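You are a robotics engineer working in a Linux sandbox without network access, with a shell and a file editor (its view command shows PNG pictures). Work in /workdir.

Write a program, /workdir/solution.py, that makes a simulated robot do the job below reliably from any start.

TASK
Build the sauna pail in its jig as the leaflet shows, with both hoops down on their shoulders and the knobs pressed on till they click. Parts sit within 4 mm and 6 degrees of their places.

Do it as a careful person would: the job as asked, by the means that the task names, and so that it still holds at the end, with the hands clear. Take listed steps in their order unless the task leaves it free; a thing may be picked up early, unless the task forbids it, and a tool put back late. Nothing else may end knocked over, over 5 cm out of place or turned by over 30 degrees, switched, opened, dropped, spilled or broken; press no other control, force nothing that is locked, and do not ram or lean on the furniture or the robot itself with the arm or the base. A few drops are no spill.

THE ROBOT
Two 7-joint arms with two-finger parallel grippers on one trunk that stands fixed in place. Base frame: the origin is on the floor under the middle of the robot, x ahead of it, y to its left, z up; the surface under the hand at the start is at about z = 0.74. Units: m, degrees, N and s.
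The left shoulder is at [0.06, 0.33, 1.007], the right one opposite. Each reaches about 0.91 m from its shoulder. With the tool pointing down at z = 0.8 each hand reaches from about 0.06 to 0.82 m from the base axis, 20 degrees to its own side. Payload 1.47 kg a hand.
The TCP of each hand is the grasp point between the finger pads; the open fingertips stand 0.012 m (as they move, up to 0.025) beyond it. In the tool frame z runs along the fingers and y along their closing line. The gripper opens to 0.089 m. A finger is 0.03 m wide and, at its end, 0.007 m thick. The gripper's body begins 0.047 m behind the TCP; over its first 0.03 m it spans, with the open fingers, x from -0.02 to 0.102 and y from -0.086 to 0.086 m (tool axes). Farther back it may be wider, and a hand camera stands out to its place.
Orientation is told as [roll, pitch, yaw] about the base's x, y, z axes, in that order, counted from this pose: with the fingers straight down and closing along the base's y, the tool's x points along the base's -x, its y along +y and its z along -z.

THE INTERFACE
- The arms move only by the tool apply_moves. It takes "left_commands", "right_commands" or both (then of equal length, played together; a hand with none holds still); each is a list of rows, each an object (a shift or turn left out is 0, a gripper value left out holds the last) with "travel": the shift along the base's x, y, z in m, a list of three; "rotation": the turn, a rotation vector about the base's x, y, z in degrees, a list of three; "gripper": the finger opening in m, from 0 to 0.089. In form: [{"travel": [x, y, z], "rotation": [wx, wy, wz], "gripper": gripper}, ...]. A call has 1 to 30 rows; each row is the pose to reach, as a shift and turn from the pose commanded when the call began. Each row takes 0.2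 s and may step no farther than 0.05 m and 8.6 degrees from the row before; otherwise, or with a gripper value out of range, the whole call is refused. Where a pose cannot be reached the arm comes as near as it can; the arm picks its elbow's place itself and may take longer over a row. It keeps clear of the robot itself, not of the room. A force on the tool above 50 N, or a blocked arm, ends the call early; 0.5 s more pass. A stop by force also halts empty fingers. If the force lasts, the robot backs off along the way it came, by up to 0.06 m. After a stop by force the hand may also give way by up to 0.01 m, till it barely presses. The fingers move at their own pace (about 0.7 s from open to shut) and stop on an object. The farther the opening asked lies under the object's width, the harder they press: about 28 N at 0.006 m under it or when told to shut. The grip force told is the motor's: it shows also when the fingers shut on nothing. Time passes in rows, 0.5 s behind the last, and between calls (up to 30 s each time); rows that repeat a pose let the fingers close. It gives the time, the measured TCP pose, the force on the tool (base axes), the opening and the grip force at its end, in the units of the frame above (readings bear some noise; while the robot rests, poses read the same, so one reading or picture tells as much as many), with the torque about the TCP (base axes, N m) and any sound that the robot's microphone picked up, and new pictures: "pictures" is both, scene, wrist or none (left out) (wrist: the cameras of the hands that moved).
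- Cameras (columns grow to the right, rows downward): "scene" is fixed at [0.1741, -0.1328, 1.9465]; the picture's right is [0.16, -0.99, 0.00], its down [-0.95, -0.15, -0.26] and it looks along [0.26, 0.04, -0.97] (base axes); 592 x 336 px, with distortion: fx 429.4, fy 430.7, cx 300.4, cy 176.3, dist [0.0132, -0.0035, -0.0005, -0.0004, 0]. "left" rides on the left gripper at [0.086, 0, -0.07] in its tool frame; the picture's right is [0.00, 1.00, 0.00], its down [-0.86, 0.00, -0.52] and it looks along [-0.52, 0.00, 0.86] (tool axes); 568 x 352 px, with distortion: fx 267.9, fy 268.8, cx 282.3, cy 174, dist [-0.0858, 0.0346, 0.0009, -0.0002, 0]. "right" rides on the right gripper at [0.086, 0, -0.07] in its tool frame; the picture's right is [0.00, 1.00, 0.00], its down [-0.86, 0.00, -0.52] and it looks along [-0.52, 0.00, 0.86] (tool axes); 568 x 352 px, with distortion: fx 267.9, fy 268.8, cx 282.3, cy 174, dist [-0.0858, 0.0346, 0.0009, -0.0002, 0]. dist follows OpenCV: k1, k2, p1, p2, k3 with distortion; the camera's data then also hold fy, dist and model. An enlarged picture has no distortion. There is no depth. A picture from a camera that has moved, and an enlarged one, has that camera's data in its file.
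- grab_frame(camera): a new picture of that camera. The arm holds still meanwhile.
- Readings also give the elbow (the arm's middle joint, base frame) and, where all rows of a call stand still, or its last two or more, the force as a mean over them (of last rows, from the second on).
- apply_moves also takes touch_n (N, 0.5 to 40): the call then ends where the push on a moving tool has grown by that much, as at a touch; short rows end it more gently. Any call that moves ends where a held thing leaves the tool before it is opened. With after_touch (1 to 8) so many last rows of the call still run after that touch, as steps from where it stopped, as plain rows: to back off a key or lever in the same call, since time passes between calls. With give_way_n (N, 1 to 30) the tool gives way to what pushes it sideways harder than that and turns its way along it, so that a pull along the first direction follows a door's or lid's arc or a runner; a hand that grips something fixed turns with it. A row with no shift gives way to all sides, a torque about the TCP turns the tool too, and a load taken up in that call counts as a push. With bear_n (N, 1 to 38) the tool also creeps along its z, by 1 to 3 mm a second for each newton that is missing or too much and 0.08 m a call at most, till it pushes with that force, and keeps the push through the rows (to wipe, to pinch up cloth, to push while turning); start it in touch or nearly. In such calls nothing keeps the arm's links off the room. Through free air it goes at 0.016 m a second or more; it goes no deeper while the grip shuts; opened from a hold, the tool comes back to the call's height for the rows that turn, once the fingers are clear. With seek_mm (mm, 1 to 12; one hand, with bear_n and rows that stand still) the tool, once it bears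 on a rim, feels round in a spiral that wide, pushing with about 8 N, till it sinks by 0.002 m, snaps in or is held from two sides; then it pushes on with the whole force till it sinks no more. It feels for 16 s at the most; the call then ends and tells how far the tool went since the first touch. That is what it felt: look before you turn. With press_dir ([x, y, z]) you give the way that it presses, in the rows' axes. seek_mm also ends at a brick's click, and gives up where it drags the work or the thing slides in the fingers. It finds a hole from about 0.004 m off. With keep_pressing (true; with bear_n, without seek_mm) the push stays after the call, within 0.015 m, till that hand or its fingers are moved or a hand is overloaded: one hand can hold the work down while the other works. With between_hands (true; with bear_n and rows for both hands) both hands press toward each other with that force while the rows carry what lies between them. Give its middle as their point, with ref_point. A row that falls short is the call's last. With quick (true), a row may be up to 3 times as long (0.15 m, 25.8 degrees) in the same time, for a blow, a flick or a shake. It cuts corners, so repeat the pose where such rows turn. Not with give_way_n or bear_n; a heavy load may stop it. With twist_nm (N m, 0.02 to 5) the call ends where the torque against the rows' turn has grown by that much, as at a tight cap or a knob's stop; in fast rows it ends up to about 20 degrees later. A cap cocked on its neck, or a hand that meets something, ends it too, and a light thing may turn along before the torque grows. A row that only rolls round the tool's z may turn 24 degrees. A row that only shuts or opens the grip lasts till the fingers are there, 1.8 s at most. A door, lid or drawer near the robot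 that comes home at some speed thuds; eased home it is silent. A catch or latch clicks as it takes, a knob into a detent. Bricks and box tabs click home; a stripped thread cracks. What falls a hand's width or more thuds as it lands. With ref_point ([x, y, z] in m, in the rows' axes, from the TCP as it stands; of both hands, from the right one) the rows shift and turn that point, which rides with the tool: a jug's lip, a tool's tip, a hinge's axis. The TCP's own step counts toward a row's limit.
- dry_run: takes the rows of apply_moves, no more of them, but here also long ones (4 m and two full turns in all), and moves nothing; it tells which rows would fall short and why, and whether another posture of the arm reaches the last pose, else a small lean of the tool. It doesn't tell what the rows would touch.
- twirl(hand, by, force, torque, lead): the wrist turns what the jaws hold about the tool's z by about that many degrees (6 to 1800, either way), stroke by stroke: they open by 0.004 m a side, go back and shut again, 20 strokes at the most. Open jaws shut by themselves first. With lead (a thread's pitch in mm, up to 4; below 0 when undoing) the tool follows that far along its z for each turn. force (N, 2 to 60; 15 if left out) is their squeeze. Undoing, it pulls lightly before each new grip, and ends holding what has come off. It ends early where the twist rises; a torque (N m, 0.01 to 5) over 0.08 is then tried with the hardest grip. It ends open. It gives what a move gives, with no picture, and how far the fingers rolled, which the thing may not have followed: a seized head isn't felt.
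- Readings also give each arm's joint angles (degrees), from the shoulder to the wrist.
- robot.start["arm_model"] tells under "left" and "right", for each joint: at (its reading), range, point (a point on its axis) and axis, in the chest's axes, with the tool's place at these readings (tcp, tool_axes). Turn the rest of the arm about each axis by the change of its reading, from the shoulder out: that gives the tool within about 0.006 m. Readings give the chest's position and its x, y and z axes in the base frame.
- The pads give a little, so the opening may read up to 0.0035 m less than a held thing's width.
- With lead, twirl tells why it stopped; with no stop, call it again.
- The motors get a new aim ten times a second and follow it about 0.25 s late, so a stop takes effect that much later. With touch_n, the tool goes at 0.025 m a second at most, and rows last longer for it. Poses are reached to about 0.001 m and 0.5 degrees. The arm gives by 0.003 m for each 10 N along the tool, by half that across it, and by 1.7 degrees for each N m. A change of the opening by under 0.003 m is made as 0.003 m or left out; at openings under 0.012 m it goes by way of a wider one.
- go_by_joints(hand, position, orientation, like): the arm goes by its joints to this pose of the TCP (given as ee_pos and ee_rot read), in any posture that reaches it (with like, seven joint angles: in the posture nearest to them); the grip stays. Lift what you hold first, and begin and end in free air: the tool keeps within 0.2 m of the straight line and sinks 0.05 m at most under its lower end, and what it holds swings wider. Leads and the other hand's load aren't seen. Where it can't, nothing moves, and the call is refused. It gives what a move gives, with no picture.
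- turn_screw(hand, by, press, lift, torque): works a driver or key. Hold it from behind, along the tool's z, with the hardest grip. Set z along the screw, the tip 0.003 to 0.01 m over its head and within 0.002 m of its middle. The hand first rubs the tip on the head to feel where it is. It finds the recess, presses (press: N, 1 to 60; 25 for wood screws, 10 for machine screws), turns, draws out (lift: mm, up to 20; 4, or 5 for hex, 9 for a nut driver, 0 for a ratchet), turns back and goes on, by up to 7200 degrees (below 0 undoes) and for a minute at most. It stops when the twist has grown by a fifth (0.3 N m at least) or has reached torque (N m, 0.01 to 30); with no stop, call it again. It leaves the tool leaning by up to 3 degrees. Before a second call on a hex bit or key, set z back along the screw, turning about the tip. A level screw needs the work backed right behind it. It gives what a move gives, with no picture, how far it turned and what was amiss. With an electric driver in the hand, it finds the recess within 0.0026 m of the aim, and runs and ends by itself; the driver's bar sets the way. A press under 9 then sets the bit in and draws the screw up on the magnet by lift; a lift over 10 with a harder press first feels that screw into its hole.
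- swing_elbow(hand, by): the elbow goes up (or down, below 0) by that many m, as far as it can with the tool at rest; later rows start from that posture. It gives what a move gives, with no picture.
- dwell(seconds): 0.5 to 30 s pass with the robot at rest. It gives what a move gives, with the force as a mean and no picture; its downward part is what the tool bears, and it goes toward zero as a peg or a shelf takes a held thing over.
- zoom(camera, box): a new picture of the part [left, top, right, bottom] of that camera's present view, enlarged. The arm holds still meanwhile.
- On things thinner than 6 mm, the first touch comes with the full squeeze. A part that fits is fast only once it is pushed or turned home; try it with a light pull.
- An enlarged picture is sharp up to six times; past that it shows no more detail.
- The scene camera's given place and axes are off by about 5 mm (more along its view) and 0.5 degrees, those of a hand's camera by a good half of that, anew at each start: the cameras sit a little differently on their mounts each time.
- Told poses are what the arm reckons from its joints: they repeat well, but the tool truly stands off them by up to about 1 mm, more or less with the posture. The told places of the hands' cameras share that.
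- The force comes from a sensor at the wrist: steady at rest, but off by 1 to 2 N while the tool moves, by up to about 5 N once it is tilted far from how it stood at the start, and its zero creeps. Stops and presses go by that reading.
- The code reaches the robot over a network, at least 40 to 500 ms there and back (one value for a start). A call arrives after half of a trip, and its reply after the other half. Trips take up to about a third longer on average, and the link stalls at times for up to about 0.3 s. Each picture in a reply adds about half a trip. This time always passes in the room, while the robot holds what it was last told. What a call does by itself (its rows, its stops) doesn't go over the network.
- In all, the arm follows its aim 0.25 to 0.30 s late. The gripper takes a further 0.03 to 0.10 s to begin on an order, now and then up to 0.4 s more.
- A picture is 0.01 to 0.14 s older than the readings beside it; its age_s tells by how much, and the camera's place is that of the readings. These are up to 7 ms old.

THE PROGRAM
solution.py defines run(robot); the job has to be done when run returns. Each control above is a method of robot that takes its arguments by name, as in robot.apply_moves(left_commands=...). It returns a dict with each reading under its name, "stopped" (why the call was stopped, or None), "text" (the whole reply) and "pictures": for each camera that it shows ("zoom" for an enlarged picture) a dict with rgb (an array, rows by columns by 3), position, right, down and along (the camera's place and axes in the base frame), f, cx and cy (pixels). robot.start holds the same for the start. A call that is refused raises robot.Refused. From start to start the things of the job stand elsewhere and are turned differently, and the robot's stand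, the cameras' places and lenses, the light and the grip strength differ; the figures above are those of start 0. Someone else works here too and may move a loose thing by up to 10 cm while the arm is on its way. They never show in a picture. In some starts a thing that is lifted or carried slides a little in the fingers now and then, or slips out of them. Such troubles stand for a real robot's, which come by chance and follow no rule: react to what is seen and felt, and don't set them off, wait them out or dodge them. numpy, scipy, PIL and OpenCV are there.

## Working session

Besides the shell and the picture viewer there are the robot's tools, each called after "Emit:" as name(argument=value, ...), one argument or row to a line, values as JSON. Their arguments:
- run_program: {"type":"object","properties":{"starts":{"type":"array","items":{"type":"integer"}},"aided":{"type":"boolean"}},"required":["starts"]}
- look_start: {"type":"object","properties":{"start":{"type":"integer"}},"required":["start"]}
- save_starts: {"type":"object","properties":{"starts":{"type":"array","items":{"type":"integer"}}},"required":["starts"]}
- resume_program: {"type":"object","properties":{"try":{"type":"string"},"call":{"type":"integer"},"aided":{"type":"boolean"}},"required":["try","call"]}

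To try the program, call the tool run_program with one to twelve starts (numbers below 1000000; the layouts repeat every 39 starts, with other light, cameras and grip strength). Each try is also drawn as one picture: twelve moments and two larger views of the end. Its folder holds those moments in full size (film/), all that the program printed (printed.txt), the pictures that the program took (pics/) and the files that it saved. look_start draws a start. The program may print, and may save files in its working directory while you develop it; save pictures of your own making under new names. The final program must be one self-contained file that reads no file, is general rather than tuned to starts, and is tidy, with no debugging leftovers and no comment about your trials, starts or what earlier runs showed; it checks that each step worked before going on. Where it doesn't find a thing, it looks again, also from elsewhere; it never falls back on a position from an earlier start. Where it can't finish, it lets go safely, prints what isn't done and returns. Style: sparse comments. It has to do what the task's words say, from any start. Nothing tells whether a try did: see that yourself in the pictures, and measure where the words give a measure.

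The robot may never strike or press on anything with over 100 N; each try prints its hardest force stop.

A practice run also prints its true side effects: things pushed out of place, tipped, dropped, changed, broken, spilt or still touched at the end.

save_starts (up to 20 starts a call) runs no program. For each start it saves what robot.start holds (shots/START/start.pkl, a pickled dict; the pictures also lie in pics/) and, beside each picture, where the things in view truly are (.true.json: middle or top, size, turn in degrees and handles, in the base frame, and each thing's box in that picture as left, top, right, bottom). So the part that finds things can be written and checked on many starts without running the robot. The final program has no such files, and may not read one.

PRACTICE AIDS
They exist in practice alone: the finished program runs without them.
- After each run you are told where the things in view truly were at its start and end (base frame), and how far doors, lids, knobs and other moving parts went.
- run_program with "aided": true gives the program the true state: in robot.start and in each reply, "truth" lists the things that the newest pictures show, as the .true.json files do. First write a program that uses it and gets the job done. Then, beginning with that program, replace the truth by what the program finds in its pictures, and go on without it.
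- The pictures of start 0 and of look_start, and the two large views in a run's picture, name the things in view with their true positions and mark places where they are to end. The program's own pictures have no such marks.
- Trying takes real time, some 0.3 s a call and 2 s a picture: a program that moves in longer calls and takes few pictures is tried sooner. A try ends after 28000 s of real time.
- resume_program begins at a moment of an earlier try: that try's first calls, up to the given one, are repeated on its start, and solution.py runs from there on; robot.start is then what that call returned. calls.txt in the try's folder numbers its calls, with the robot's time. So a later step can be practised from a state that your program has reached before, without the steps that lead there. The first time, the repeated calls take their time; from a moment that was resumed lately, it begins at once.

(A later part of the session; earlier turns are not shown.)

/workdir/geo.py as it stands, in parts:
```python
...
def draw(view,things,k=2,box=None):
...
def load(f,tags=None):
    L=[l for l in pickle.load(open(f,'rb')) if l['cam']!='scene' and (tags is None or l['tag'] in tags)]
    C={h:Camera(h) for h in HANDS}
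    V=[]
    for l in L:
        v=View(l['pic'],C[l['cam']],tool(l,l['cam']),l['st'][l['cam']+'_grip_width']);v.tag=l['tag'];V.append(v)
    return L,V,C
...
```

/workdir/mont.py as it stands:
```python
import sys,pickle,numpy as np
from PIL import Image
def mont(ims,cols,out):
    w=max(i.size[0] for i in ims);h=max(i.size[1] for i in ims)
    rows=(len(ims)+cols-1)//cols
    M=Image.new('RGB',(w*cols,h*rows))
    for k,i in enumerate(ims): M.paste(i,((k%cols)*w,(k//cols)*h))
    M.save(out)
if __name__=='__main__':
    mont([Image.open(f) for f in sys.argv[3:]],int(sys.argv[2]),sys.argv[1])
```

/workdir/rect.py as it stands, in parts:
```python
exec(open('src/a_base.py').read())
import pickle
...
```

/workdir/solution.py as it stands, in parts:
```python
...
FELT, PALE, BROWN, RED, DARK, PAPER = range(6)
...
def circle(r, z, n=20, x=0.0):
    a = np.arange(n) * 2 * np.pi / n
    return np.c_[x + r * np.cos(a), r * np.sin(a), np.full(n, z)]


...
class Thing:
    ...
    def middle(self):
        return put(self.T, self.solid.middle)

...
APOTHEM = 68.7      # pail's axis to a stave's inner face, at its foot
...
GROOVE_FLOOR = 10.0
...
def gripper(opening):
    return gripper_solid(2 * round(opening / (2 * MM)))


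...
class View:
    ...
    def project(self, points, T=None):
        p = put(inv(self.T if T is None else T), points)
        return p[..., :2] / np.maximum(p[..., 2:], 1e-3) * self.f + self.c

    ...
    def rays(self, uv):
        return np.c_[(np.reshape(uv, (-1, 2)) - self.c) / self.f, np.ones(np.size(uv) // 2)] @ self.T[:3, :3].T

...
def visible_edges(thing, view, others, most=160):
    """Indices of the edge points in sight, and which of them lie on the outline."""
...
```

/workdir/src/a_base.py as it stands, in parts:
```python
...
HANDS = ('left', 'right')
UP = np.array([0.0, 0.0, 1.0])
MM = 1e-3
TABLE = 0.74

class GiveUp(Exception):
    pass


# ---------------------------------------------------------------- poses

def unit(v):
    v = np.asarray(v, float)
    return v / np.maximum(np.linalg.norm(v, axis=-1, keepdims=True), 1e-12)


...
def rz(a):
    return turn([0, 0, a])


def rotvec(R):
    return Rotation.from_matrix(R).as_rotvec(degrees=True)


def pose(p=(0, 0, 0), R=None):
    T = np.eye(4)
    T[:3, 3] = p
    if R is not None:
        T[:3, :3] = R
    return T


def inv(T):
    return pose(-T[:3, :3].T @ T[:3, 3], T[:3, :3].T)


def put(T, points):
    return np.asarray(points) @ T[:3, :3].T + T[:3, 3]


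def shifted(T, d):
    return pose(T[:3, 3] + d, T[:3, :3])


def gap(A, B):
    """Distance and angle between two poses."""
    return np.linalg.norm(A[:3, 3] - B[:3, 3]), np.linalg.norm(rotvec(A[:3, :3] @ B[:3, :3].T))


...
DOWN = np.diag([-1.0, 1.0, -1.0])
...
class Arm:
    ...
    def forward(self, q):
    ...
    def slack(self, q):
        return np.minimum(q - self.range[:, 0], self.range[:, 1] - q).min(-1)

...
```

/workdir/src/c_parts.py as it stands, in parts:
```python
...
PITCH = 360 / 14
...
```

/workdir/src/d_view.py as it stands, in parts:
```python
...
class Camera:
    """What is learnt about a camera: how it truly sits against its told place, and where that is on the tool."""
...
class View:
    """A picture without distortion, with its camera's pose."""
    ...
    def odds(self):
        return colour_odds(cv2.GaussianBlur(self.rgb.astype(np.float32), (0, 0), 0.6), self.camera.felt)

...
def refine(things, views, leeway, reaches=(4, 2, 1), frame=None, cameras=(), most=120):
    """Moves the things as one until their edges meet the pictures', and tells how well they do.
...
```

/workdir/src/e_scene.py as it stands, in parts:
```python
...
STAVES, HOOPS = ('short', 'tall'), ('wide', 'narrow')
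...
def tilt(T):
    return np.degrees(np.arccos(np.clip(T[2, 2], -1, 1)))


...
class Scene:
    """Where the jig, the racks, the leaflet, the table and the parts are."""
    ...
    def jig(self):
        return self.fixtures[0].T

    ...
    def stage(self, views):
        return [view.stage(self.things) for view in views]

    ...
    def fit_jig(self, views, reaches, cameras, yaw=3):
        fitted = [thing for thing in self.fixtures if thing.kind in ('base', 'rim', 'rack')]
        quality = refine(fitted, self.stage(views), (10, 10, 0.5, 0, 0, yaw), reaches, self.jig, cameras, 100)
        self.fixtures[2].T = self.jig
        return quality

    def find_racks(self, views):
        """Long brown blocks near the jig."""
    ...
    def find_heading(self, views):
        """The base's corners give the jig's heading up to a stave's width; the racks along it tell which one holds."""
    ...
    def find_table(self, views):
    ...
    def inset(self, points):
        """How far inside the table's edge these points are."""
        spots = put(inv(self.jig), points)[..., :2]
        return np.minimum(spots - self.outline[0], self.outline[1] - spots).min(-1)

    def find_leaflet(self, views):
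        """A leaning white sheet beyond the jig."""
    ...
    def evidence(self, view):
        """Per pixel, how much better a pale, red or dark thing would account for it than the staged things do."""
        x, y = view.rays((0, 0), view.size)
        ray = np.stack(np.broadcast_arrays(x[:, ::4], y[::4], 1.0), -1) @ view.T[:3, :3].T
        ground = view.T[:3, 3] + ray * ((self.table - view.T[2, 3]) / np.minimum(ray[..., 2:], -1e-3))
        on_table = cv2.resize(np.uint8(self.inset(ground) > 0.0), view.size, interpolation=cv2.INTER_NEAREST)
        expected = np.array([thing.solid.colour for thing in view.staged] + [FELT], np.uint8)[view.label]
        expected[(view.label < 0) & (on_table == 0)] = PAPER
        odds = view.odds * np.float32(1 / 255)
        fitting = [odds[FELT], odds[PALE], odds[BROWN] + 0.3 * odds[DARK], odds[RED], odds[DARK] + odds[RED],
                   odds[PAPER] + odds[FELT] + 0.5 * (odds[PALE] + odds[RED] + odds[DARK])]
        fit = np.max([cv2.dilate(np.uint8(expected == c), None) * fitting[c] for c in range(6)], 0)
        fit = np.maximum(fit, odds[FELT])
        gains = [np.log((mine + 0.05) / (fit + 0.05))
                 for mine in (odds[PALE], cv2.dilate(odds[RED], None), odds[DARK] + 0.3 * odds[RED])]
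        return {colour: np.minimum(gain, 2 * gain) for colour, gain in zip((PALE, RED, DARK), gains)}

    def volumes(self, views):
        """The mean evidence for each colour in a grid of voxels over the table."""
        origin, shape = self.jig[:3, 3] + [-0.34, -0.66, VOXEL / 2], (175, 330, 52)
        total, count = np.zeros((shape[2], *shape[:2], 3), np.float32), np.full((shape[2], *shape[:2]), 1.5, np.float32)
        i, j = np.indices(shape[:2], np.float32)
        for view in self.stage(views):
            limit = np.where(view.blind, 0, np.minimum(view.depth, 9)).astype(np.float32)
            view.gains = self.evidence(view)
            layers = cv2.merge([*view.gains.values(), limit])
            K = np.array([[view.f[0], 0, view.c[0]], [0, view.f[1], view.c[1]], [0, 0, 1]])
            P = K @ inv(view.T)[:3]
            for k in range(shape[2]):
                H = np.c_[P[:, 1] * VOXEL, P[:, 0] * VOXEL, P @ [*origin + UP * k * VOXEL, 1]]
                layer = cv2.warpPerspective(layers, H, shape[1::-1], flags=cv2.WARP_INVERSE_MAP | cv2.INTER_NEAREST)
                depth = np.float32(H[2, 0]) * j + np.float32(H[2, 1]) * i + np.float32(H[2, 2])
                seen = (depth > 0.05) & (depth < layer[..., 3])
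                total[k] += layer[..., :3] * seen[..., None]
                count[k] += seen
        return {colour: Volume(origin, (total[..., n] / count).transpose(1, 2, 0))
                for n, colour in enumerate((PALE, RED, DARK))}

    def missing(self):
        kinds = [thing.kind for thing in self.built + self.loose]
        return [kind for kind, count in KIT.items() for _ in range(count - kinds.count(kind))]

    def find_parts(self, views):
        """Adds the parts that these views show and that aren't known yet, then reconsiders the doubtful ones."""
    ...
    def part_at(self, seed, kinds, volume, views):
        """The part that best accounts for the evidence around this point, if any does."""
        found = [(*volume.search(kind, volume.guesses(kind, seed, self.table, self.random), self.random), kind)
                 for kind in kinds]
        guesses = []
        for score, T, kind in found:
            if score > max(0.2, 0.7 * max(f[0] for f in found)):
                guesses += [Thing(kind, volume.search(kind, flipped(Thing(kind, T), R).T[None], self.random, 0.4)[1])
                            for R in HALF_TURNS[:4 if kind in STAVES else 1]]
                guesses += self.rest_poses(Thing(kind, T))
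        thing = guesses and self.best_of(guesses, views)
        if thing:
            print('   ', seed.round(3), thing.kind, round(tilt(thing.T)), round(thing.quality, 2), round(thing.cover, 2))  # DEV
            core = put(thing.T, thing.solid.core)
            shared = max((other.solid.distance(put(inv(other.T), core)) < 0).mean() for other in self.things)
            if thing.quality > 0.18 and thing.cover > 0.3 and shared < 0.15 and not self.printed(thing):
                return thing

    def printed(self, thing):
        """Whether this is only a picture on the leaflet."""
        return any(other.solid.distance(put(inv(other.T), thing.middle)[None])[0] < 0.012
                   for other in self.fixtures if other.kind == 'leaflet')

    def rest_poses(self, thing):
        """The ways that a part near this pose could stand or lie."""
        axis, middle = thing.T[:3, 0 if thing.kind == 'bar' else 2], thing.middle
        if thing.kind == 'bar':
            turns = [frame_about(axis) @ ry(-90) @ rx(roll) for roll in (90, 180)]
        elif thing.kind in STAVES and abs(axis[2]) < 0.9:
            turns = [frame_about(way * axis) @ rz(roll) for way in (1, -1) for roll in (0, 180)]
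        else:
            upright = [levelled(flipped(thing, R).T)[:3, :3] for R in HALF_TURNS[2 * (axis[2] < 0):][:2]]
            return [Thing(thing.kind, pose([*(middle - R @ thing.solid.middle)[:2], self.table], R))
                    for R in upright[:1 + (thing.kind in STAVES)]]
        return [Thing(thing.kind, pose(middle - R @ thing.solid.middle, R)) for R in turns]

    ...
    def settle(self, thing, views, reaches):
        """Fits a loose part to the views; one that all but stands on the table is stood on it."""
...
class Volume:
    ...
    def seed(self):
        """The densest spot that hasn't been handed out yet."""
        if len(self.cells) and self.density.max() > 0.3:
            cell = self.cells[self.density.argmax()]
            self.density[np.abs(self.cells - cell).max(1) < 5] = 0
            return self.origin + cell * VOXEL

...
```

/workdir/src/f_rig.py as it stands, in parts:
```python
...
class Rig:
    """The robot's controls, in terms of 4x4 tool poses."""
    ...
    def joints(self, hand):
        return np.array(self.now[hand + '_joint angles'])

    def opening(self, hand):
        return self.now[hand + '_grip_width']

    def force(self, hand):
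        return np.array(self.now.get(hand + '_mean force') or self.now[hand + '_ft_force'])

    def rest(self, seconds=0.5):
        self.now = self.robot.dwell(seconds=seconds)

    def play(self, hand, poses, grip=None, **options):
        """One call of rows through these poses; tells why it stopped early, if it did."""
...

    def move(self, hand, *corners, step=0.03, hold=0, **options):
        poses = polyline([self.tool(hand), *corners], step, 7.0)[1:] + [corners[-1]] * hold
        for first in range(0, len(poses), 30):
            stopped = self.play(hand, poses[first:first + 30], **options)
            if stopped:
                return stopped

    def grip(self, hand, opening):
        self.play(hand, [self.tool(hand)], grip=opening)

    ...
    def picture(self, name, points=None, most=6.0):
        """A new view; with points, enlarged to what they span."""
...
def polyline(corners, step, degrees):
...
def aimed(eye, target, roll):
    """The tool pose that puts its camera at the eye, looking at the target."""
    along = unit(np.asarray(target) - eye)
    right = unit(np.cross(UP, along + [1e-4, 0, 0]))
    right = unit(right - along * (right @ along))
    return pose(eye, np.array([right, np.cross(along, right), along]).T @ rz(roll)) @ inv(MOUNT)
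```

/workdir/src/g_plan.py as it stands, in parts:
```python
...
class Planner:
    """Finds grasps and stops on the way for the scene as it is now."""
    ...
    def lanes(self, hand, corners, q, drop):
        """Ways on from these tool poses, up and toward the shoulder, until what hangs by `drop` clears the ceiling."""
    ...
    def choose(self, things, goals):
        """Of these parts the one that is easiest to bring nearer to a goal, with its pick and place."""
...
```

```bash
cd /workdir; python - <<'E'
s=open('src/e_scene.py').read()
a=s.index("    def printed(self");b=s.index("    def rest_poses(")
s=s[:a]+'''    def printed(self, thing):
        """Whether this is only a picture on the leaflet, or something behind it."""
        spots = [put(inv(other.T), thing.middle) for other in self.fixtures if other.kind == 'leaflet']
        return any(x > 0.566 * z - 0.008 and abs(y) < 0.24 for x, y, z in spots)

'''+s[b:]
s=s.replace("(10, 10, 0.5, 0, 0, yaw)","(10, 10, 0, 0, 0, yaw)")
s=s.replace('''    def volumes(self''','''    def changed(self, view):
        """What in this view isn't as it was thought to be, if anything."""
        view.stage(self.things)
        felt, usable = view.odds[FELT] > 128, ~view.blind
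        for index, thing in enumerate(view.staged):
            shown = (cv2.erode(np.uint8(view.label == index), None) > 0) & usable
            if thing.kind != 'leaflet' and shown.sum() > (200 if thing.kind in HOOPS else 40) and felt[shown].mean() > 0.6:
                return f'a {thing.kind} is gone'
        bare = cv2.erode(np.uint8((view.label < 0) & usable & (self.inset(self.ground(view)) > 0.02)), None, iterations=4)
        leaflet = self.fixtures[-1].T
        bare &= put(inv(leaflet), self.ground(view))[..., 0] < -0.03
        strange = cv2.erode(bare & np.uint8(view.odds[PALE] // 2 + view.odds[RED] // 2 > 100), None)
        return 'something has turned up' if strange.sum() > 150 else None

    def ground(self, view):
        """Where each pixel's ray meets the table's plane."""
        x, y = view.rays((0, 0), view.size)
        ray = np.stack(np.broadcast_arrays(x, y, np.float32(1)), -1) @ view.T[:3, :3].T.astype(np.float32)
        return view.T[:3, 3] + ray * ((self.table - view.T[2, 3]) / np.minimum(ray[..., 2:], -1e-3))

    def volumes(self''')
a=s.index("        x, y = view.rays((0, 0), view.size)\n        ray = np.stack(np.broadcast_arrays(x[:, ::4]");b=s.index("        expected = np.array([thing.solid.colour")
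s=s[:a]+s[b:]
s=s.replace("expected[(view.label < 0) & (on_table == 0)] = PAPER","expected[(view.label < 0) & (self.inset(self.ground(view)) < 0)] = PAPER")
open('src/e_scene.py','w').write(s)

s=open('src/f_rig.py').read()
a=s.index("    def move(self");b=s.index("    def grip(self")
s=s[:a]+'''    def move(self, hand, *corners, step=0.03, **options):
        """Straight from corner to corner, with a pause at each so that none is cut."""
        poses, last = [], self.tool(hand)
        for T in corners:
            if gap(last, T)[0] > 0.002 or T is corners[-1]:
                poses += polyline([last, T], step, 7.0)[1:] + [T] * (T is not corners[-1] and step > 0.01)
                last = T
        for first in range(0, len(poses), 30):
            stopped = self.play(hand, poses[first:first + 30], **options)
            if stopped:
                return stopped

    def go(self, hand, *corners, **options):
        stopped = self.move(hand, *corners, **options)
        if stopped or gap(self.tool(hand), corners[-1])[0] > 0.006:
            raise Mishap(stopped or 'the arm fell short')

    def arrive(self, hand, T, **options):
        """Goes to a pose and corrects what is left over."""
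        for _ in range(3):
            distance, angle = gap(self.tool(hand), T)
            if distance > 0.25 * MM or angle > 0.2:
                self.go(hand, T, T.copy(), **options)

'''+s[b:]
open('src/f_rig.py','w').write(s)
s=open('src/a_base.py').read()
s=s.replace('''class GiveUp(Exception):
    pass
''','''class GiveUp(Exception):
    """The job can't be finished."""


class Mishap(Exception):
    """A step went wrong; the table needs a new look."""
''')
open('src/a_base.py','w').write(s)
E
cat > src/h_look.py <<'E'


# ---------------------------------------------------------------- getting about and looking round

# Eye and target of the left camera, from the jig; the right one takes their mirror images.
SURVEY = (((-0.30, 0.10, 0.38), (-0.05, 0.12)), ((-0.26, 0.45, 0.38), (-0.03, 0.38)), ((-0.08, 0.66, 0.38), (0, 0.36)),
          ((0.18, 0.48, 0.40), (0, 0.33)), ((-0.03, 0.30, 0.44), (0, 0.30)), ((0.19, 0.14, 0.40), (0, 0.14)),
          ((0.02, 0.00, 0.40), (0.12, 0.15)), ((-0.14, -0.06, 0.38), (-0.06, 0.20)))
SIDE = {'left': 1, 'right': -1}


class Looker:
    """Moves the arms through the free air above the table and keeps the scene up to date."""

    def __init__(self, robot):
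        self.rig, self.scene = Rig(robot), Scene()
        self.parked, self.views = set(), []
        self.held = None

    def rise(self, hand):
        """Takes the hand from wherever it is up to the free air."""
        rig = self.rig
        tool = rig.tool(hand)
        drop = tool[2, 3] - put(tool, self.outline(hand))[:, 2].min()
        if tool[2, 3] - drop < CEILING - 0.01:
            lane = next(Planner(rig.arm, self.scene).lanes(hand, [tool], rig.joints(hand), drop), None)
            rig.move(hand, *(lane[0][1:] if lane else [pose([*tool[:2, 3], CEILING + drop], tool[:3, :3])]))

    def outline(self, hand):
        """The corners of the gripper and of what it holds, in the tool's frame."""
        corners = gripper(self.rig.opening(hand)).corners
        return np.r_[corners, put(self.held.T, self.held.solid.corners)] if self.held else corners

    def travel(self, hand, T, q, detours=3):
        for other in HANDS:
            if other != hand and other not in self.parked:
                self.park(other)
        self.rise(hand)
        self.swing(hand, T, q, detours)

    def swing(self, hand, T, q, detours=3):
        """By the joints to a pose in the free air, by way of higher ones where the hand would dip."""
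        rig, arm = self.rig, self.rig.arm[hand]
        self.parked.discard(hand)
        postures = np.linspace(rig.joints(hand), q, 21)
        path = arm.forward(postures)[0]
        dips = CEILING - (path[:, 2, :3] @ self.outline(hand).T).min(1) - path[:, 2, 3]
        i = 3 + dips[3:-3].argmax()
        if dips[i] > 0.035 and detours:
            drop = path[i][2, 3] - CEILING + dips[i] + 0.02
            for corners, posture in Planner(rig.arm, self.scene).lanes(hand, [path[i]], postures[i], drop):
                self.swing(hand, corners[-1], posture, detours - 1)
                return self.swing(hand, T, q, detours - 1)
        stopped = rig.swing(hand, T, q)
        if stopped:
            raise Mishap(stopped)

    def park(self, hand):
        T = pose([0.25, 0.6 * SIDE[hand], 1.15], rz(-40 * SIDE[hand]) @ DOWN)
        self.rise(hand)
        self.swing(hand, T, self.rig.arm[hand].postures(T)[0][0])
        self.parked.add(hand)

    def look(self, hand, eye, target):
        """Brings the hand's camera near the eye point, aimed at the target; tells whether it got there."""
        arm = self.rig.arm[hand]
        inward = unit((arm.point[0] - eye) * [1, 1, 0])
        ways = itertools.product((0, 0.04, 0.08, 0.12, 0.16, -0.04, -0.08, -0.12), (0, 20, -20, 45, -45, 80, -80, 120, -120, 180))
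        tools = np.array([aimed(eye + pull * inward, target, roll)
                          for pull, roll in sorted(ways, key=lambda way: 1500 * abs(way[0]) + abs(way[1]))])
        for T, q, ok in zip(tools, *arm.postures(tools)):
            corners = put(T, gripper(0.089).corners)
            apart = np.linalg.norm((corners - arm.point[0])[:, :2], axis=1).min()
            if ok and arm.slack(q) > 10 and corners[:, 2].min() > CEILING - 0.009 and apart > 0.14:
                try:
                    self.travel(hand, T, q)
                except Mishap:
                    continue
                self.rig.rest()
                return True
        return False

    def find_jig(self):
        views = []
        for hand, eye, target in (('left', (0.33, 0, 1.25), (0.5, -0.07)), ('left', (0.5, 0.12, 1.22), (0.5, -0.07)),
                                  ('left', (0.4, 0.3, 1.25), (0.5, 0.25)), ('right', (0.4, -0.3, 1.25), (0.5, -0.3)),
                                  ('right', (0.55, -0.1, 1.2), (0.65, 0))):
            if self.look(hand, np.array(eye), (*target, TABLE)):
                views.append(self.rig.picture(hand))
            if len(views) > 1 and self.scene.find_jig(views):
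                return
        raise GiveUp('the jig was not found')

    def survey(self, turned=0):
        """Pictures from all round, for the racks and the loose parts. The first one also sets the cameras right."""
        rig, scene = self.rig, self.scene
        first, centre = scene.outline is None, scene.jig[:3, 3]
        ring = centre + np.r_[circle(105, 0), circle(105, 32)] * MM
        self.views, close = [], []
        for hand in sorted(HANDS, key=lambda hand: hand in self.parked):
            mirror = np.array([1, SIDE[hand], 1])
            if rig.opening(hand) < 0.08:
                self.rise(hand)
                rig.grip(hand, 0.089)
            for k, (eye, target) in enumerate(SURVEY):
                target = np.array([*target, 0])
                if self.look(hand, centre + mirror * (target + rz(turned) @ (eye - target)), centre + mirror * target):
                    self.views.append(rig.picture(hand))
                    if first and k in (0, 5):
                        close.append(rig.picture(hand, ring))
            for angle in (-130, -40, 50, 140) if first else ():
                if self.look(hand, centre + mirror * (rz(angle) @ [0.13, 0, 0.365]), centre + 0.03 * UP):
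                    close.append(rig.picture(hand, ring))
        scene.loose, cameras = [], list(rig.cameras.values())
        if first:
            scene.fit_jig(close, (6, 4, 3), cameras, 0)
            scene.find_table(self.views)
        scene.find_racks(self.views)
        if first:
            scene.find_heading(close)
            scene.fit_jig(close + self.views, (3, 2, 1.5), cameras)
            for rack in scene.fixtures[3:]:
                refine([rack], scene.stage(self.views), (3, 3, 0, 0, 0, 2), (2, 1.5))
            scene.fit_jig(close + self.views, (1.5, 1), cameras)
        scene.find_leaflet(self.views)
        scene.find_parts(self.views)

    def glance(self, hand):
        """A wide picture; a mishap if it shows that things have moved."""
        self.rig.rest()
        view = self.rig.picture(hand)
        change = self.scene.changed(view)
        if change:
            raise Mishap(change)
        return view
E
cat > src/i_job.py <<'E'


# ---------------------------------------------------------------- handling parts

class Builder(Looker):

    def slot(self, k):
        return self.scene.jig @ pose(R=rz(90 + k * PITCH)) @ pose(np.array([APOTHEM, 0, GROOVE_FLOOR]) * MM)

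    def pick(self, thing, visit):
        """Takes the part as planned; tells False if a close look shows that the plan no longer fits."""
        rig, scene, hand, grasp = self.rig, self.scene, visit.hand, visit.grasp
        (tool, back, top, gate), q = visit.empty
        self.travel(hand, gate, q)
        views = [self.glance(hand)]
        rig.go(hand, top, back, grip=grasp.opening + 0.02)
        views.append(self.glance(hand))
        planned = thing.T
        scene.loose.remove(thing)
        scene.stage(views)
        quality = scene.settle(thing, views, (3, 2, 1))
        scene.loose.append(thing)
        print('pick', thing.kind, hand, round(quality, 2), (thing.middle - put(planned, thing.solid.middle)).round(4), gap(planned, thing.T))  # DEV
        tool = thing.T @ inv(planned) @ tool
        rig.arrive(hand, tool @ pose(-STAND_OFF * UP), grip=grasp.opening)
        rig.go(hand, tool, step=0.012)
        rig.arrive(hand, tool)
        rig.grip(hand, 0)
        print('  grip', rig.opening(hand), rig.force(hand), gap(rig.tool(hand), tool))  # DEV
        if abs(rig.opening(hand) - grasp.width) > 0.004:
            raise Mishap('the fingers missed the part')
        scene.loose.remove(thing)
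        self.held = Thing(thing.kind, inv(grasp.T))
        corners = visit.loaded[0]
        rig.go(hand, shifted(tool, 0.03 * UP), step=0.006)
        rig.go(hand, *corners[2:])
        return True

    def inspect(self, hand, targets, frame):
        """Measures how the part sits in the fingers, and by how much the targets seem shifted from here."""
        rig, scene, held = self.rig, self.scene, self.held
        rig.rest()
        part = Thing(held.kind, rig.tool(hand) @ held.T)
        corners = put(part.T, part.solid.corners)
        view = rig.picture(hand, np.r_[corners, put(frame, circle(45, 20) * MM)])
        part.T = view.tool @ held.T
        view.stage(scene.things + [part])
        quality = refine([part], [view], (2, 0.5, 1, 0.7, 3, 1), (3, 2, 1, 0.6), view.tool @ pose(0.013 * UP), most=200)
        copies = [Thing(thing.kind, thing.T) for thing in targets]
        view.stage([thing for thing in scene.things if thing not in targets] + copies + [part])
        seen = refine(copies, [view], (1.5, 1.5, 0, 0, 0, 0.1), (2, 1, 0.6), frame, most=300)
        shift = copies[0].T @ inv(targets[0].T)
        d = inv(view.tool) @ part.T @ inv(held.T)  # DEV
        print('  held', round(quality, 2), ((inv(view.tool) @ part.T)[:3, 3] - held.T[:3, 3]).round(4) / MM, rotvec(d[:3, :3]).round(1), 'target', round(seen, 2), ((inv(frame) @ shift @ frame)[:3, 3] / MM).round(2))  # DEV
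        self.note('inspect', view)  # DEV
        held.T = inv(view.tool) @ part.T
        return shift

    def insert(self, visit, targets, rim, outward):
        """Stands the held stave in a groove or slot whose edges are `rim` above its floor."""
        rig, hand, goal = self.rig, visit.hand, visit.spot

        def tool_for(x, z):
            return goal @ pose([x, 0, z]) @ inv(self.held.T)

        corners, q = visit.loaded
        self.travel(hand, corners[-1], q)
        hover = 0.135 if self.held.kind == 'short' and outward else rim + 0.012
        hover = min(hover, corners[2][2, 3] - visit.tool[2, 3])
        rig.go(hand, corners[2], tool_for(outward, hover))
        goal = self.inspect(hand, targets, goal) @ goal
        rig.arrive(hand, tool_for(outward, hover))
        stopped = rig.move(hand, tool_for(outward, rim + 0.004), step=0.005, touch_n=4)
        print('  down', stopped, rig.force(hand))  # DEV
        for x in np.array([0, 0.7, -0.7, 1.4, -1.4]) * MM:
            rig.arrive(hand, tool_for(x, rim + 0.003), step=0.002)
            stopped = rig.move(hand, tool_for(x, -0.003), step=0.0013, touch_n=4)
            at = inv(goal) @ rig.tool(hand) @ self.held.T
            print('  seat', stopped, (at[:3, 3] / MM).round(1), rig.force(hand))  # DEV
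            if at[2, 3] < 0.004:
                break
        else:
            raise Mishap('the stave would not go in')
        return self.release(visit, goal)

    def release(self, visit, T):
        rig, hand = self.rig, visit.hand
        thing, self.held = Thing(self.held.kind, T), None
        rig.grip(hand, visit.grasp.width + 0.008)
        rig.go(hand, rig.tool(hand) @ pose(-STAND_OFF * UP), step=0.01)
        return thing

    def fit_stave(self, kind, k):
        scene = self.scene
        for _ in range(6):
            choice = Planner(self.rig.arm, scene).choose([t for t in scene.loose if t.kind == kind], [self.slot(k)])
            if not choice:
                raise GiveUp(f'no way to bring a {kind} stave to the jig')
            stops, thing, pick, place = choice
            print('slot', k, 'stops', stops, pick.hand, thing.middle.round(3), round(tilt(thing.T)), round(180 - tilt(pick.tool)), round(pick.cost, 1), round(place.cost, 1))  # DEV
            if not self.pick(thing, pick):
                continue
            if stops:
                rack = min((t for t in scene.fixtures if t.kind == 'rack'), key=lambda t: np.linalg.norm(t.middle - place.spot[:3, 3]))
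                thing = self.insert(place, [rack], 0.0166, 0)
                thing.quality = 0.4
                scene.loose.append(thing)
            else:
                thing = self.insert(place, scene.fixtures[:2], 0.0216, 0.005)
                scene.built.append(thing)
            self.rig.rest()
            view = self.rig.picture(place.hand).stage(scene.things)
            before = thing.T
            quality = refine([thing], [view], (0.5, 1.5, 0.3, 1.5, 2, 1), (3, 2, 1), thing.T)
            print('  placed', round(quality, 2), ((inv(before) @ thing.T)[:3, 3] / MM).round(1), rotvec((inv(before) @ thing.T)[:3, :3]).round(1))  # DEV
            self.note('placed', view)  # DEV
            self.rig.go(place.hand, *place.empty[0][2:])
            if not stops:
                return

    def build(self):
        for hand in HANDS:
            self.rise(hand)
        self.park('left')
        self.find_jig()
        self.survey()
        print('missing', self.scene.missing())  # DEV
        for kind, k in [('tall', 0), ('tall', 7)] + [('short', k) for k in (13, 8, 12, 9, 11, 10, 1, 6, 2, 5, 3, 4)]:
            self.fit_stave(kind, k)


def run(robot):
    Builder(robot).build()
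E
cat > dev.py <<'E'


import pickle,traceback,time
np.set_printoptions(suppress=True,legacy='1.25')
def _draw(view,k=1.5):
    im=cv2.resize(view.rgb,None,fx=k,fy=k,interpolation=cv2.INTER_CUBIC)
    for t in view.staged:
        i,o=visible_edges(t,view,500)
        if len(i)==0: continue
        uv=(view.project(put(t.T,t.solid.edge[i]))+0.5)*k-0.5
        for p,q in zip(uv,o): cv2.circle(im,(int(p[0]*16),int(p[1]*16)),13,(0,255,0) if q else (0,120,255),-1,cv2.LINE_AA,4)
    return im
_N=[0];_LOG=[];_CALLS=[0]
def _note(self,tag,view):
    _N[0]+=1;cv2.imwrite(f'n{_N[0]:03d}_{tag}.jpg',_draw(view)[...,::-1])
Looker.note=_note
def _state(b):
    S=b.scene;f=lambda ts:[(t.kind,t.T,t.quality,t.cover) for t in ts]
    return dict(fixtures=f(S.fixtures),built=f(S.built),loose=f(S.loose),outline=S.outline,parked=set(b.parked),held=b.held and f([b.held]),
                cams={h:dict(c.__dict__,mounts=list(c.mounts[:40]),swatches=list(c.swatches)) for h,c in b.rig.cameras.items()})
def run(robot):
    b=Builder(robot);rig=b.rig;ov=rig.view
    def view(name,picture):
        _LOG.append(dict(cam=name,pic=picture,st={k:v for k,v in rig.now.items() if k not in('pictures','truth','text')},tag='',state=_state(b) if b.scene.outline is not None else None))
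        return ov(name,picture)
    rig.view=view
    try: MAIN(b)
    except Exception: print(traceback.format_exc()[-900:])
    print('clock',rig.now['clock'],'cpu',round(time.process_time()))
    pickle.dump(_LOG,open('log.pkl','wb'))
def MAIN(b): b.build()
E
cat > mk.sh <<'E'
cd /workdir; cat src/*.py dev.py $1 > solution.py; python -c "import solution"
E
sh mk.sh
```

```text
(no output)
```

Emit:
run_program(
  starts=[3],
)

```text
start 3: the program ran to its end; ended at 166 s after 90 calls; force stops 0; side effects: none; picture: runs/010_start3/film.png
truly, at the start (base frame, m): tall brown stave middle [0.236, -0.203, 0.839], turned -139.0 degrees; short pale stave middle [0.617, -0.198, 0.802], turned 170.0 degrees; short pale stave middle [0.451, -0.102, 0.802], turned -177.0 degrees; short pale stave middle [0.603, -0.08, 0.802], turned 132.0 degrees; short pale stave middle [0.313, -0.042, 0.802], turned -53.0 degrees; short pale stave middle [0.556, 0.059, 0.802], turned 20.0 degrees; short pale stave middle [0.568, -0.003, 0.802], turned -134.0 degrees; tall brown stave middle [0.282, 0.053, 0.839], turned 126.0 degrees; short pale stave middle [0.424, 0.245, 0.802], turned 118.0 degrees; short pale stave middle [0.232, 0.236, 0.802], turned -169.0 degrees; short pale stave middle [0.236, -0.009, 0.802], turned -145.0 degrees; short pale stave middle [0.519, 0.116, 0.802], turned 102.0 degrees; short pale stave middle [0.328, 0.476, 0.802], turned -83.0 degrees; short pale stave middle [0.242, 0.364, 0.802], turned 102.0 degrees; wide copper hoop middle [0.507, 0.438, 0.748], turned 51.0 degrees; narrow copper hoop middle [0.418, -0.346, 0.748], turned 52.0 degrees
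truly, at the end (base frame, m): tall brown stave middle [0.236, -0.203, 0.839], turned -139.0 degrees; short pale stave middle [0.617, -0.198, 0.802], turned 170.0 degrees; short pale stave middle [0.451, -0.102, 0.802], turned -177.0 degrees; short pale stave middle [0.603, -0.08, 0.802], turned 132.0 degrees; short pale stave middle [0.313, -0.042, 0.802], turned -53.0 degrees; short pale stave middle [0.556, 0.059, 0.802], turned 20.0 degrees; short pale stave middle [0.568, -0.003, 0.802], turned -134.0 degrees; tall brown stave middle [0.282, 0.053, 0.839], turned 126.0 degrees; short pale stave middle [0.424, 0.245, 0.802], turned 118.0 degrees; short pale stave middle [0.232, 0.236, 0.802], turned -169.0 degrees; short pale stave middle [0.236, -0.009, 0.802], turned -145.0 degrees; short pale stave middle [0.519, 0.116, 0.802], turned 102.0 degrees; short pale stave middle [0.328, 0.476, 0.802], turned -83.0 degrees; short pale stave middle [0.242, 0.364, 0.802], turned 102.0 degrees; wide copper hoop middle [0.507, 0.438, 0.748], turned 51.0 degrees; narrow copper hoop middle [0.418, -0.346, 0.748], turned 52.0 degrees
    [0.554 0.064 0.754] short 0 0.62 2.81
    [ 0.566 -0.004  0.766] short 0 0.54 2.5
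    [ 0.618 -0.2    0.746] short 0 0.57 2.36
    [ 0.606 -0.076  0.75 ] short 0 0.55 2.22
    [0.53  0.12  0.754] short 0 0.64 2.87
    [0.418 0.244 0.778] short 0 0.59 2.85
    [ 0.306 -0.044  0.802] short 0 0.56 2.75
    [ 0.45  -0.096  0.77 ] short 0 0.57 2.9
    [0.33  0.476 0.778] short 0 0.56 2.71
    [0.23  0.364 0.742] short 0 0.44 1.85
    [0.23  0.236 0.742] short 0 0.52 1.3
    [ 0.23  -0.004  0.742] short 0 0.53 1.82
    [0.542 0.048 0.79 ] short 5 0.13 -3.31
    [0.582 0.008 0.786] short 10 0.15 -2.84
    [0.282 0.052 0.774] tall 0 0.53 2.66
    [0.306 0.32  0.746] bar 0 0.64 3.02
    [ 0.242 -0.212  0.742] tall 0 0.54 1.65
    [0.298 0.34  0.762] bar 11 0.33 -2.36
    [0.298 0.388 0.762] bar 12 0.36 -2.04
    [0.298 0.424 0.762] bar 11 0.34 -2.34
    [0.298 0.36  0.762] bar 12 0.34 -2.21
    [0.298 0.444 0.762] bar 11 0.33 -2.67
    [ 0.238 -0.4    0.742] knob 0 0.67 1.79
    [ 0.242 -0.064  0.75 ] knob 0 0.66 2.05
    [0.306 0.316 0.742] knob 0 0.09 1.12
    [0.306 0.336 0.742] knob 0 0.06 1.65
    [0.75  0.144 0.742] short 97 0.15 1.17
    [ 0.786 -0.132  0.766] short 87 0.04 0.38
    [0.546 0.364 0.75 ] wide 0 0.3 2.7
    [ 0.41  -0.268  0.75 ] narrow 0 0.29 2.54
    [0.29  0.44  0.946] tall 9 0.05 -5.34
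    [0.57  0.48  0.758] narrow 3 0.22 -1.42
    [ 0.41  -0.268  0.746] knob 93 0.06 -1.25
    [0.426 0.424 0.742] knob 106 0.06 -0.75
    [0.742 0.164 0.766] short 48 0.14 1.19
    [0.77  0.148 0.75 ] short 96 0.15 1.17
    [ 0.294 -0.616  0.898] tall 87 0.05 1.29
    [ 0.358 -0.4    0.742] narrow 0 0.28 1.24
missing []
slot 0 stops 0 left [ 0.236 -0.203  0.84 ] 0 0 0.0 0.0
Traceback (most recent call last):
  File "solution.py", line 1678, in run
    try: MAIN(b)
         ~~~~^^^
  File "solution.py", line 1682, in MAIN
    def MAIN(b): b.build()
                 ~~~~~~~^^
  File "solution.py", line 1647, in build
    self.fit_stave(kind, k)
    ~~~~~~~~~~~~~~^^^^^^^^^
  File "solution.py", line 1619, in fit_stave
    if not self.pick(thing, pick):
           ~~~~~~~~~^^^^^^^^^^^^^
  File "solution.py", line 1534, in pick
    rig.go(hand, top, back, grip=grasp.opening + 0.02)
    ~~~~~~^^^^^^^^^^^^^^^^^^^^^^^^^^^^^^^^^^^^^^^^^^^^
  File "solution.py", line 1052, in go
    raise Mishap(stopped or 'the arm fell short')
<run_path>.Mishap: the arm fell short

clock 166.4 cpu 23
```

```bash
cd /workdir; tail -6 runs/010_start3/calls.txt | cut -c1-600; python - <<'E'
import pickle
L=pickle.load(open('runs/010_start3/log.pkl','rb'))
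print({k:v for k,v in L[-1]['st'].items() if 'left' in k or 'right_el' in k or 'right_ee' in k})
E
```

```text
85 134.5 s zoom
86 160.6 s go_by_joints
87 164.0 s go_by_joints
88 165.1 s dwell
89 165.2 s grab_frame
90 166.4 s apply_moves
{'left_ee_pos': [0.2401, -0.1995, 1.0245], 'left_ee_rot': [0.1, -0.2, 131.6], 'left_ft_force': [-0.3, -0.5, 0.2], 'left_mean force': [-0.33, -0.52, 0.23], 'left_wrist_torque': [0.07, -0.05, 0.0], 'left_grip_width': 0.0888, 'left_finger_force': 0.0, 'left_joint angles': [69.5, 16.4, 2.0, 86.6, -0.4, 77.2, 23.1], 'left_elbow': [0.105, 0.205, 1.273], 'right_ee_pos': [0.2501, -0.5999, 1.1502], 'right_ee_rot': [0.1, 0.3, 40.0], 'right_elbow': [0.01, -0.2662, 1.293]}
```

View /workdir/runs/010_start3/film.png

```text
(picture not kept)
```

```bash
cd /workdir; python - <<'E'
s=open('dev.py').read()
a=s.index("def run(robot):")
s=s[:a]+'''class _Spy:
    def __init__(s,r): s.r=r;s.start=r.start;s.Refused=r.Refused;s.n=0;s.texts=[]
    def __getattr__(s,k):
        def f(**a):
            s.n+=1;o=getattr(s.r,k)(**a);s.texts.append((s.n,k,{x:y for x,y in a.items()},o['text']));return o
        return f
RESUME=None
def _restore(b,st):
    def f(ts):
        out=[]
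        for k,T,q,c in ts: t=Thing(k,T);t.quality,t.cover=q,c;out.append(t)
        return out
    S=b.scene;S.fixtures,S.built,S.loose,S.outline=f(st['fixtures']),f(st['built']),f(st['loose']),st['outline']
    b.parked=set(st['parked']);b.held=f(st['held'])[0] if st['held'] else None
    for h,c in b.rig.cameras.items(): c.__dict__.update(st['cams'][h])
    b.__dict__.update(st.get('extra',{}))
def run(robot):
    spy=_Spy(robot)
    if RESUME:
        D=pickle.load(open(f'/workdir/runs/{RESUME[0]}/marks.pkl','rb'));spy.start={**D['start'],**robot.start};spy.n=RESUME[1]
    b=Builder(spy);rig=b.rig;ov=rig.view;marks={}
    if RESUME: _restore(b,D['marks'][RESUME[1]])
    def view(name,picture):
        _LOG.append(dict(cam=name,pic=picture,n=spy.n,st={k:v for k,v in rig.now.items() if k not in('pictures','truth','text')},tag='',state=_state(b) if b.scene.outline is not None else None))
        return ov(name,picture)
    def mark(what=''):
        marks[spy.n]=_state(b);print(f'@{spy.n}',what,end=' ')
    rig.view=view;b.mark=mark
    try: MAIN(b)
    except Exception:
        print(traceback.format_exc()[-500:]);print(spy.texts[-1][3][:500])
    print('clock',rig.now['clock'],'cpu',round(time.process_time()))
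    pickle.dump(_LOG,open('log.pkl','wb'));pickle.dump(dict(start={k:v for k,v in spy.start.items() if k!='pictures'},marks=marks,texts=spy.texts),open('marks.pkl','wb'))
def MAIN(b): b.build()
'''
open('dev.py','w').write(s)
s=open('src/e_scene.py').read()
s=s.replace("            print('   ', seed.round(3), thing.kind, round(tilt(thing.T)), round(thing.quality, 2), round(thing.cover, 2))  # DEV\n","")
open('src/e_scene.py','w').write(s)
s=open('src/i_job.py').read()
s=s.replace("""        for _ in range(6):
            choice""","""        for _ in range(6):
            self.mark()  # DEV
            choice""")
s=s.replace("""        for hand in HANDS:
            self.rise(hand)
        self.park('left')
        self.find_jig()
        self.survey()
""","""        if not self.scene.fixtures:
            for hand in HANDS:
                self.rise(hand)
            self.park('left')
            self.find_jig()
            self.survey()
""")
s=s.replace("3, 4)]:\n            self.fit_stave","3, 4)]:\n            if not any(gap(t.T, self.slot(k))[0] < 0.01 for t in self.scene.built):\n                self.fit_stave")
open('src/i_job.py','w').write(s)
E
sh mk.sh
```

```text
(no output)
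```

Emit:
run_program(
  starts=[3,6],
)

```text
start 3: the program ran to its end; ended at 168 s after 90 calls; force stops 0; side effects: none; picture: runs/011_start3/film.png
truly, at the start (base frame, m): tall brown stave middle [0.236, -0.203, 0.839], turned -139.0 degrees; short pale stave middle [0.617, -0.198, 0.802], turned 170.0 degrees; short pale stave middle [0.451, -0.102, 0.802], turned -177.0 degrees; short pale stave middle [0.603, -0.08, 0.802], turned 132.0 degrees; short pale stave middle [0.313, -0.042, 0.802], turned -53.0 degrees; short pale stave middle [0.556, 0.059, 0.802], turned 20.0 degrees; short pale stave middle [0.568, -0.003, 0.802], turned -134.0 degrees; tall brown stave middle [0.282, 0.053, 0.839], turned 126.0 degrees; short pale stave middle [0.424, 0.245, 0.802], turned 118.0 degrees; short pale stave middle [0.232, 0.236, 0.802], turned -169.0 degrees; short pale stave middle [0.236, -0.009, 0.802], turned -145.0 degrees; short pale stave middle [0.519, 0.116, 0.802], turned 102.0 degrees; short pale stave middle [0.328, 0.476, 0.802], turned -83.0 degrees; short pale stave middle [0.242, 0.364, 0.802], turned 102.0 degrees; wide copper hoop middle [0.507, 0.438, 0.748], turned 51.0 degrees; narrow copper hoop middle [0.418, -0.346, 0.748], turned 52.0 degrees
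truly, at the end (base frame, m): tall brown stave middle [0.236, -0.203, 0.839], turned -139.0 degrees; short pale stave middle [0.617, -0.198, 0.802], turned 170.0 degrees; short pale stave middle [0.451, -0.102, 0.802], turned -177.0 degrees; short pale stave middle [0.603, -0.08, 0.802], turned 132.0 degrees; short pale stave middle [0.313, -0.042, 0.802], turned -53.0 degrees; short pale stave middle [0.556, 0.059, 0.802], turned 20.0 degrees; short pale stave middle [0.568, -0.003, 0.802], turned -134.0 degrees; tall brown stave middle [0.282, 0.053, 0.839], turned 126.0 degrees; short pale stave middle [0.424, 0.245, 0.802], turned 118.0 degrees; short pale stave middle [0.232, 0.236, 0.802], turned -169.0 degrees; short pale stave middle [0.236, -0.009, 0.802], turned -145.0 degrees; short pale stave middle [0.519, 0.116, 0.802], turned 102.0 degrees; short pale stave middle [0.328, 0.476, 0.802], turned -83.0 degrees; short pale stave middle [0.242, 0.364, 0.802], turned 102.0 degrees; wide copper hoop middle [0.507, 0.438, 0.748], turned 51.0 degrees; narrow copper hoop middle [0.418, -0.346, 0.748], turned 52.0 degrees
missing []
@85  slot 0 stops 0 left [ 0.236 -0.203  0.84 ] 0 0 0.0 0.0
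~~~~~~^^
  File "solution.py", line 1649, in build
    self.fit_stave(kind, k)
    ~~~~~~~~~~~~~~^^^^^^^^^
  File "solution.py", line 1619, in fit_stave
    if not self.pick(thing, pick):
           ~~~~~~~~~^^^^^^^^^^^^^
  File "solution.py", line 1533, in pick
    rig.go(hand, top, back, grip=grasp.opening + 0.02)
    ~~~~~~^^^^^^^^^^^^^^^^^^^^^^^^^^^^^^^^^^^^^^^^^^^^
  File "solution.py", line 1051, in go
    raise Mishap(stopped or 'the arm fell short')
<run_path>.Mishap: the arm fell short

clock: 167.7
left_ee_pos: [0.2401, -0.1995, 0.9929]
left_ee_rot: [0.1, -0.2, 131.7]
left_ft_force: [-0.2, -0.7, 0.2]
left_wrist_torque: [0.11, -0.03, 0.0]
left_grip_width: 0.0429
left_finger_force: 0.0
left_joint angles: [68.4, 16.8, 3.2, 91.4, -0.8, 72.1, 23.4]
left_elbow: [0.1069, 0.2039, 1.2719]
left hand out of reach, approached as far as the arm can: row 2 (row 2: the arm would meet the other arm; short by 0.027 m and 0.0 degrees)
right_ee_pos: [0.2499, -0.5995, 1.1501]
right_ee_rot: [-0.1,
clock 167.7 cpu 24

start 6: the program ran to its end; ended at 188 s after 89 calls; force stops 0; side effects: none; picture: runs/011_start6/film.png
truly, at the start (base frame, m): tall brown stave middle [0.424, -0.186, 0.839], turned -49.0 degrees; short pale stave middle [0.657, 0.0, 0.802], turned 99.0 degrees; short pale stave middle [0.656, -0.169, 0.802], turned -17.0 degrees; short pale stave middle [0.311, -0.102, 0.802], turned 24.0 degrees; short pale stave middle [0.433, -0.491, 0.802], turned 107.0 degrees; short pale stave middle [0.469, -0.408, 0.802], turned -176.0 degrees; short pale stave middle [0.29, -0.308, 0.802], turned 71.0 degrees; tall brown stave middle [0.344, 0.245, 0.839], turned -88.0 degrees; short pale stave middle [0.661, 0.118, 0.802], turned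 -104.0 degrees; short pale stave middle [0.536, 0.021, 0.802], turned -102.0 degrees; short pale stave middle [0.318, 0.021, 0.802], turned -171.0 degrees; short pale stave middle [0.605, -0.052, 0.802], turned 89.0 degrees; short pale stave middle [0.319, 0.365, 0.802], turned 18.0 degrees; short pale stave middle [0.365, -0.124, 0.802], turned -130.0 degrees; wide copper hoop middle [0.686, 0.304, 0.748], turned -83.0 degrees; narrow copper hoop middle [0.61, -0.428, 0.748], turned 178.0 degrees
truly, at the end (base frame, m): tall brown stave middle [0.424, -0.186, 0.839], turned -49.0 degrees; short pale stave middle [0.657, 0.0, 0.802], turned 99.0 degrees; short pale stave middle [0.656, -0.169, 0.802], turned -17.0 degrees; short pale stave middle [0.311, -0.102, 0.802], turned 24.0 degrees; short pale stave middle [0.433, -0.491, 0.802], turned 107.0 degrees; short pale stave middle [0.469, -0.408, 0.802], turned -176.0 degrees; short pale stave middle [0.29, -0.308, 0.802], turned 71.0 degrees; tall brown stave middle [0.344, 0.245, 0.839], turned -88.0 degrees; short pale stave middle [0.661, 0.118, 0.802], turned -104.0 degrees; short pale stave middle [0.536, 0.021, 0.802], turned -102.0 degrees; short pale stave middle [0.318, 0.021, 0.802], turned -171.0 degrees; short pale stave middle [0.605, -0.052, 0.802], turned 89.0 degrees; short pale stave middle [0.319, 0.365, 0.802], turned 18.0 degrees; short pale stave middle [0.365, -0.124, 0.802], turned -130.0 degrees; wide copper hoop middle [0.686, 0.304, 0.748], turned -83.0 degrees; narrow copper hoop middle [0.61, -0.428, 0.748], turned 178.0 degrees
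missing []
@85  slot 0 stops 0 left [ 0.424 -0.186  0.839] 0 0 0.0 0.0
ine 1707, in MAIN
    def MAIN(b): b.build()
                 ~~~~~~~^^
  File "solution.py", line 1649, in build
    self.fit_stave(kind, k)
    ~~~~~~~~~~~~~~^^^^^^^^^
  File "solution.py", line 1619, in fit_stave
    if not self.pick(thing, pick):
           ~~~~~~~~~^^^^^^^^^^^^^
  File "solution.py", line 1532, in pick
    views = [self.glance(hand)]
             ~~~~~~~~~~~^^^^^^
  File "solution.py", line 1516, in glance
    raise Mishap(change)
<run_path>.Mishap: something has turned up

taken
clock 187.2 cpu 21
```

```bash
cd /workdir; cat >> geo.py <<'E'
def restore(l):
    st=l['state'];S=Scene();C={h:Camera(h) for h in HANDS}
    def f(ts):
        out=[]
        for k,T,q,c in ts: t=Thing(k,T);t.quality,t.cover=q,c;out.append(t)
        return out
    S.fixtures,S.built,S.loose,S.outline=f(st['fixtures']),f(st['built']),f(st['loose']),st['outline']
    for h,c in C.items(): c.__dict__.update(st['cams'][h]);c.mounts=list(c.mounts);c.swatches=list(c.swatches)
    v=View(l['pic'],C[l['cam']],tool(l,l['cam']),l['st'][l['cam']+'_grip_width'])
    return S,v,(f(st['held'])[0] if st['held'] else None)
def log(r): return pickle.load(open(glob.glob(f'/workdir/runs/{r}*/log.pkl')[0],'rb'))
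E
python - <<'E'
exec(open('geo.py').read())
ims=[]
for r in ('011_start6','011_start3'):
    S,v,_=restore(log(r)[-1]);print(S.changed(v),S.outline);ims.append(draw(v,S.things,1.5))
mont(ims,2,'v/a.png')
E
```

```text
something has turned up (array([-0.2159762 , -0.69534636]), array([0.46402376, 0.68865365]))
None (array([-0.21403465, -0.69161397]), array([0.45796544, 0.69238604]))
```

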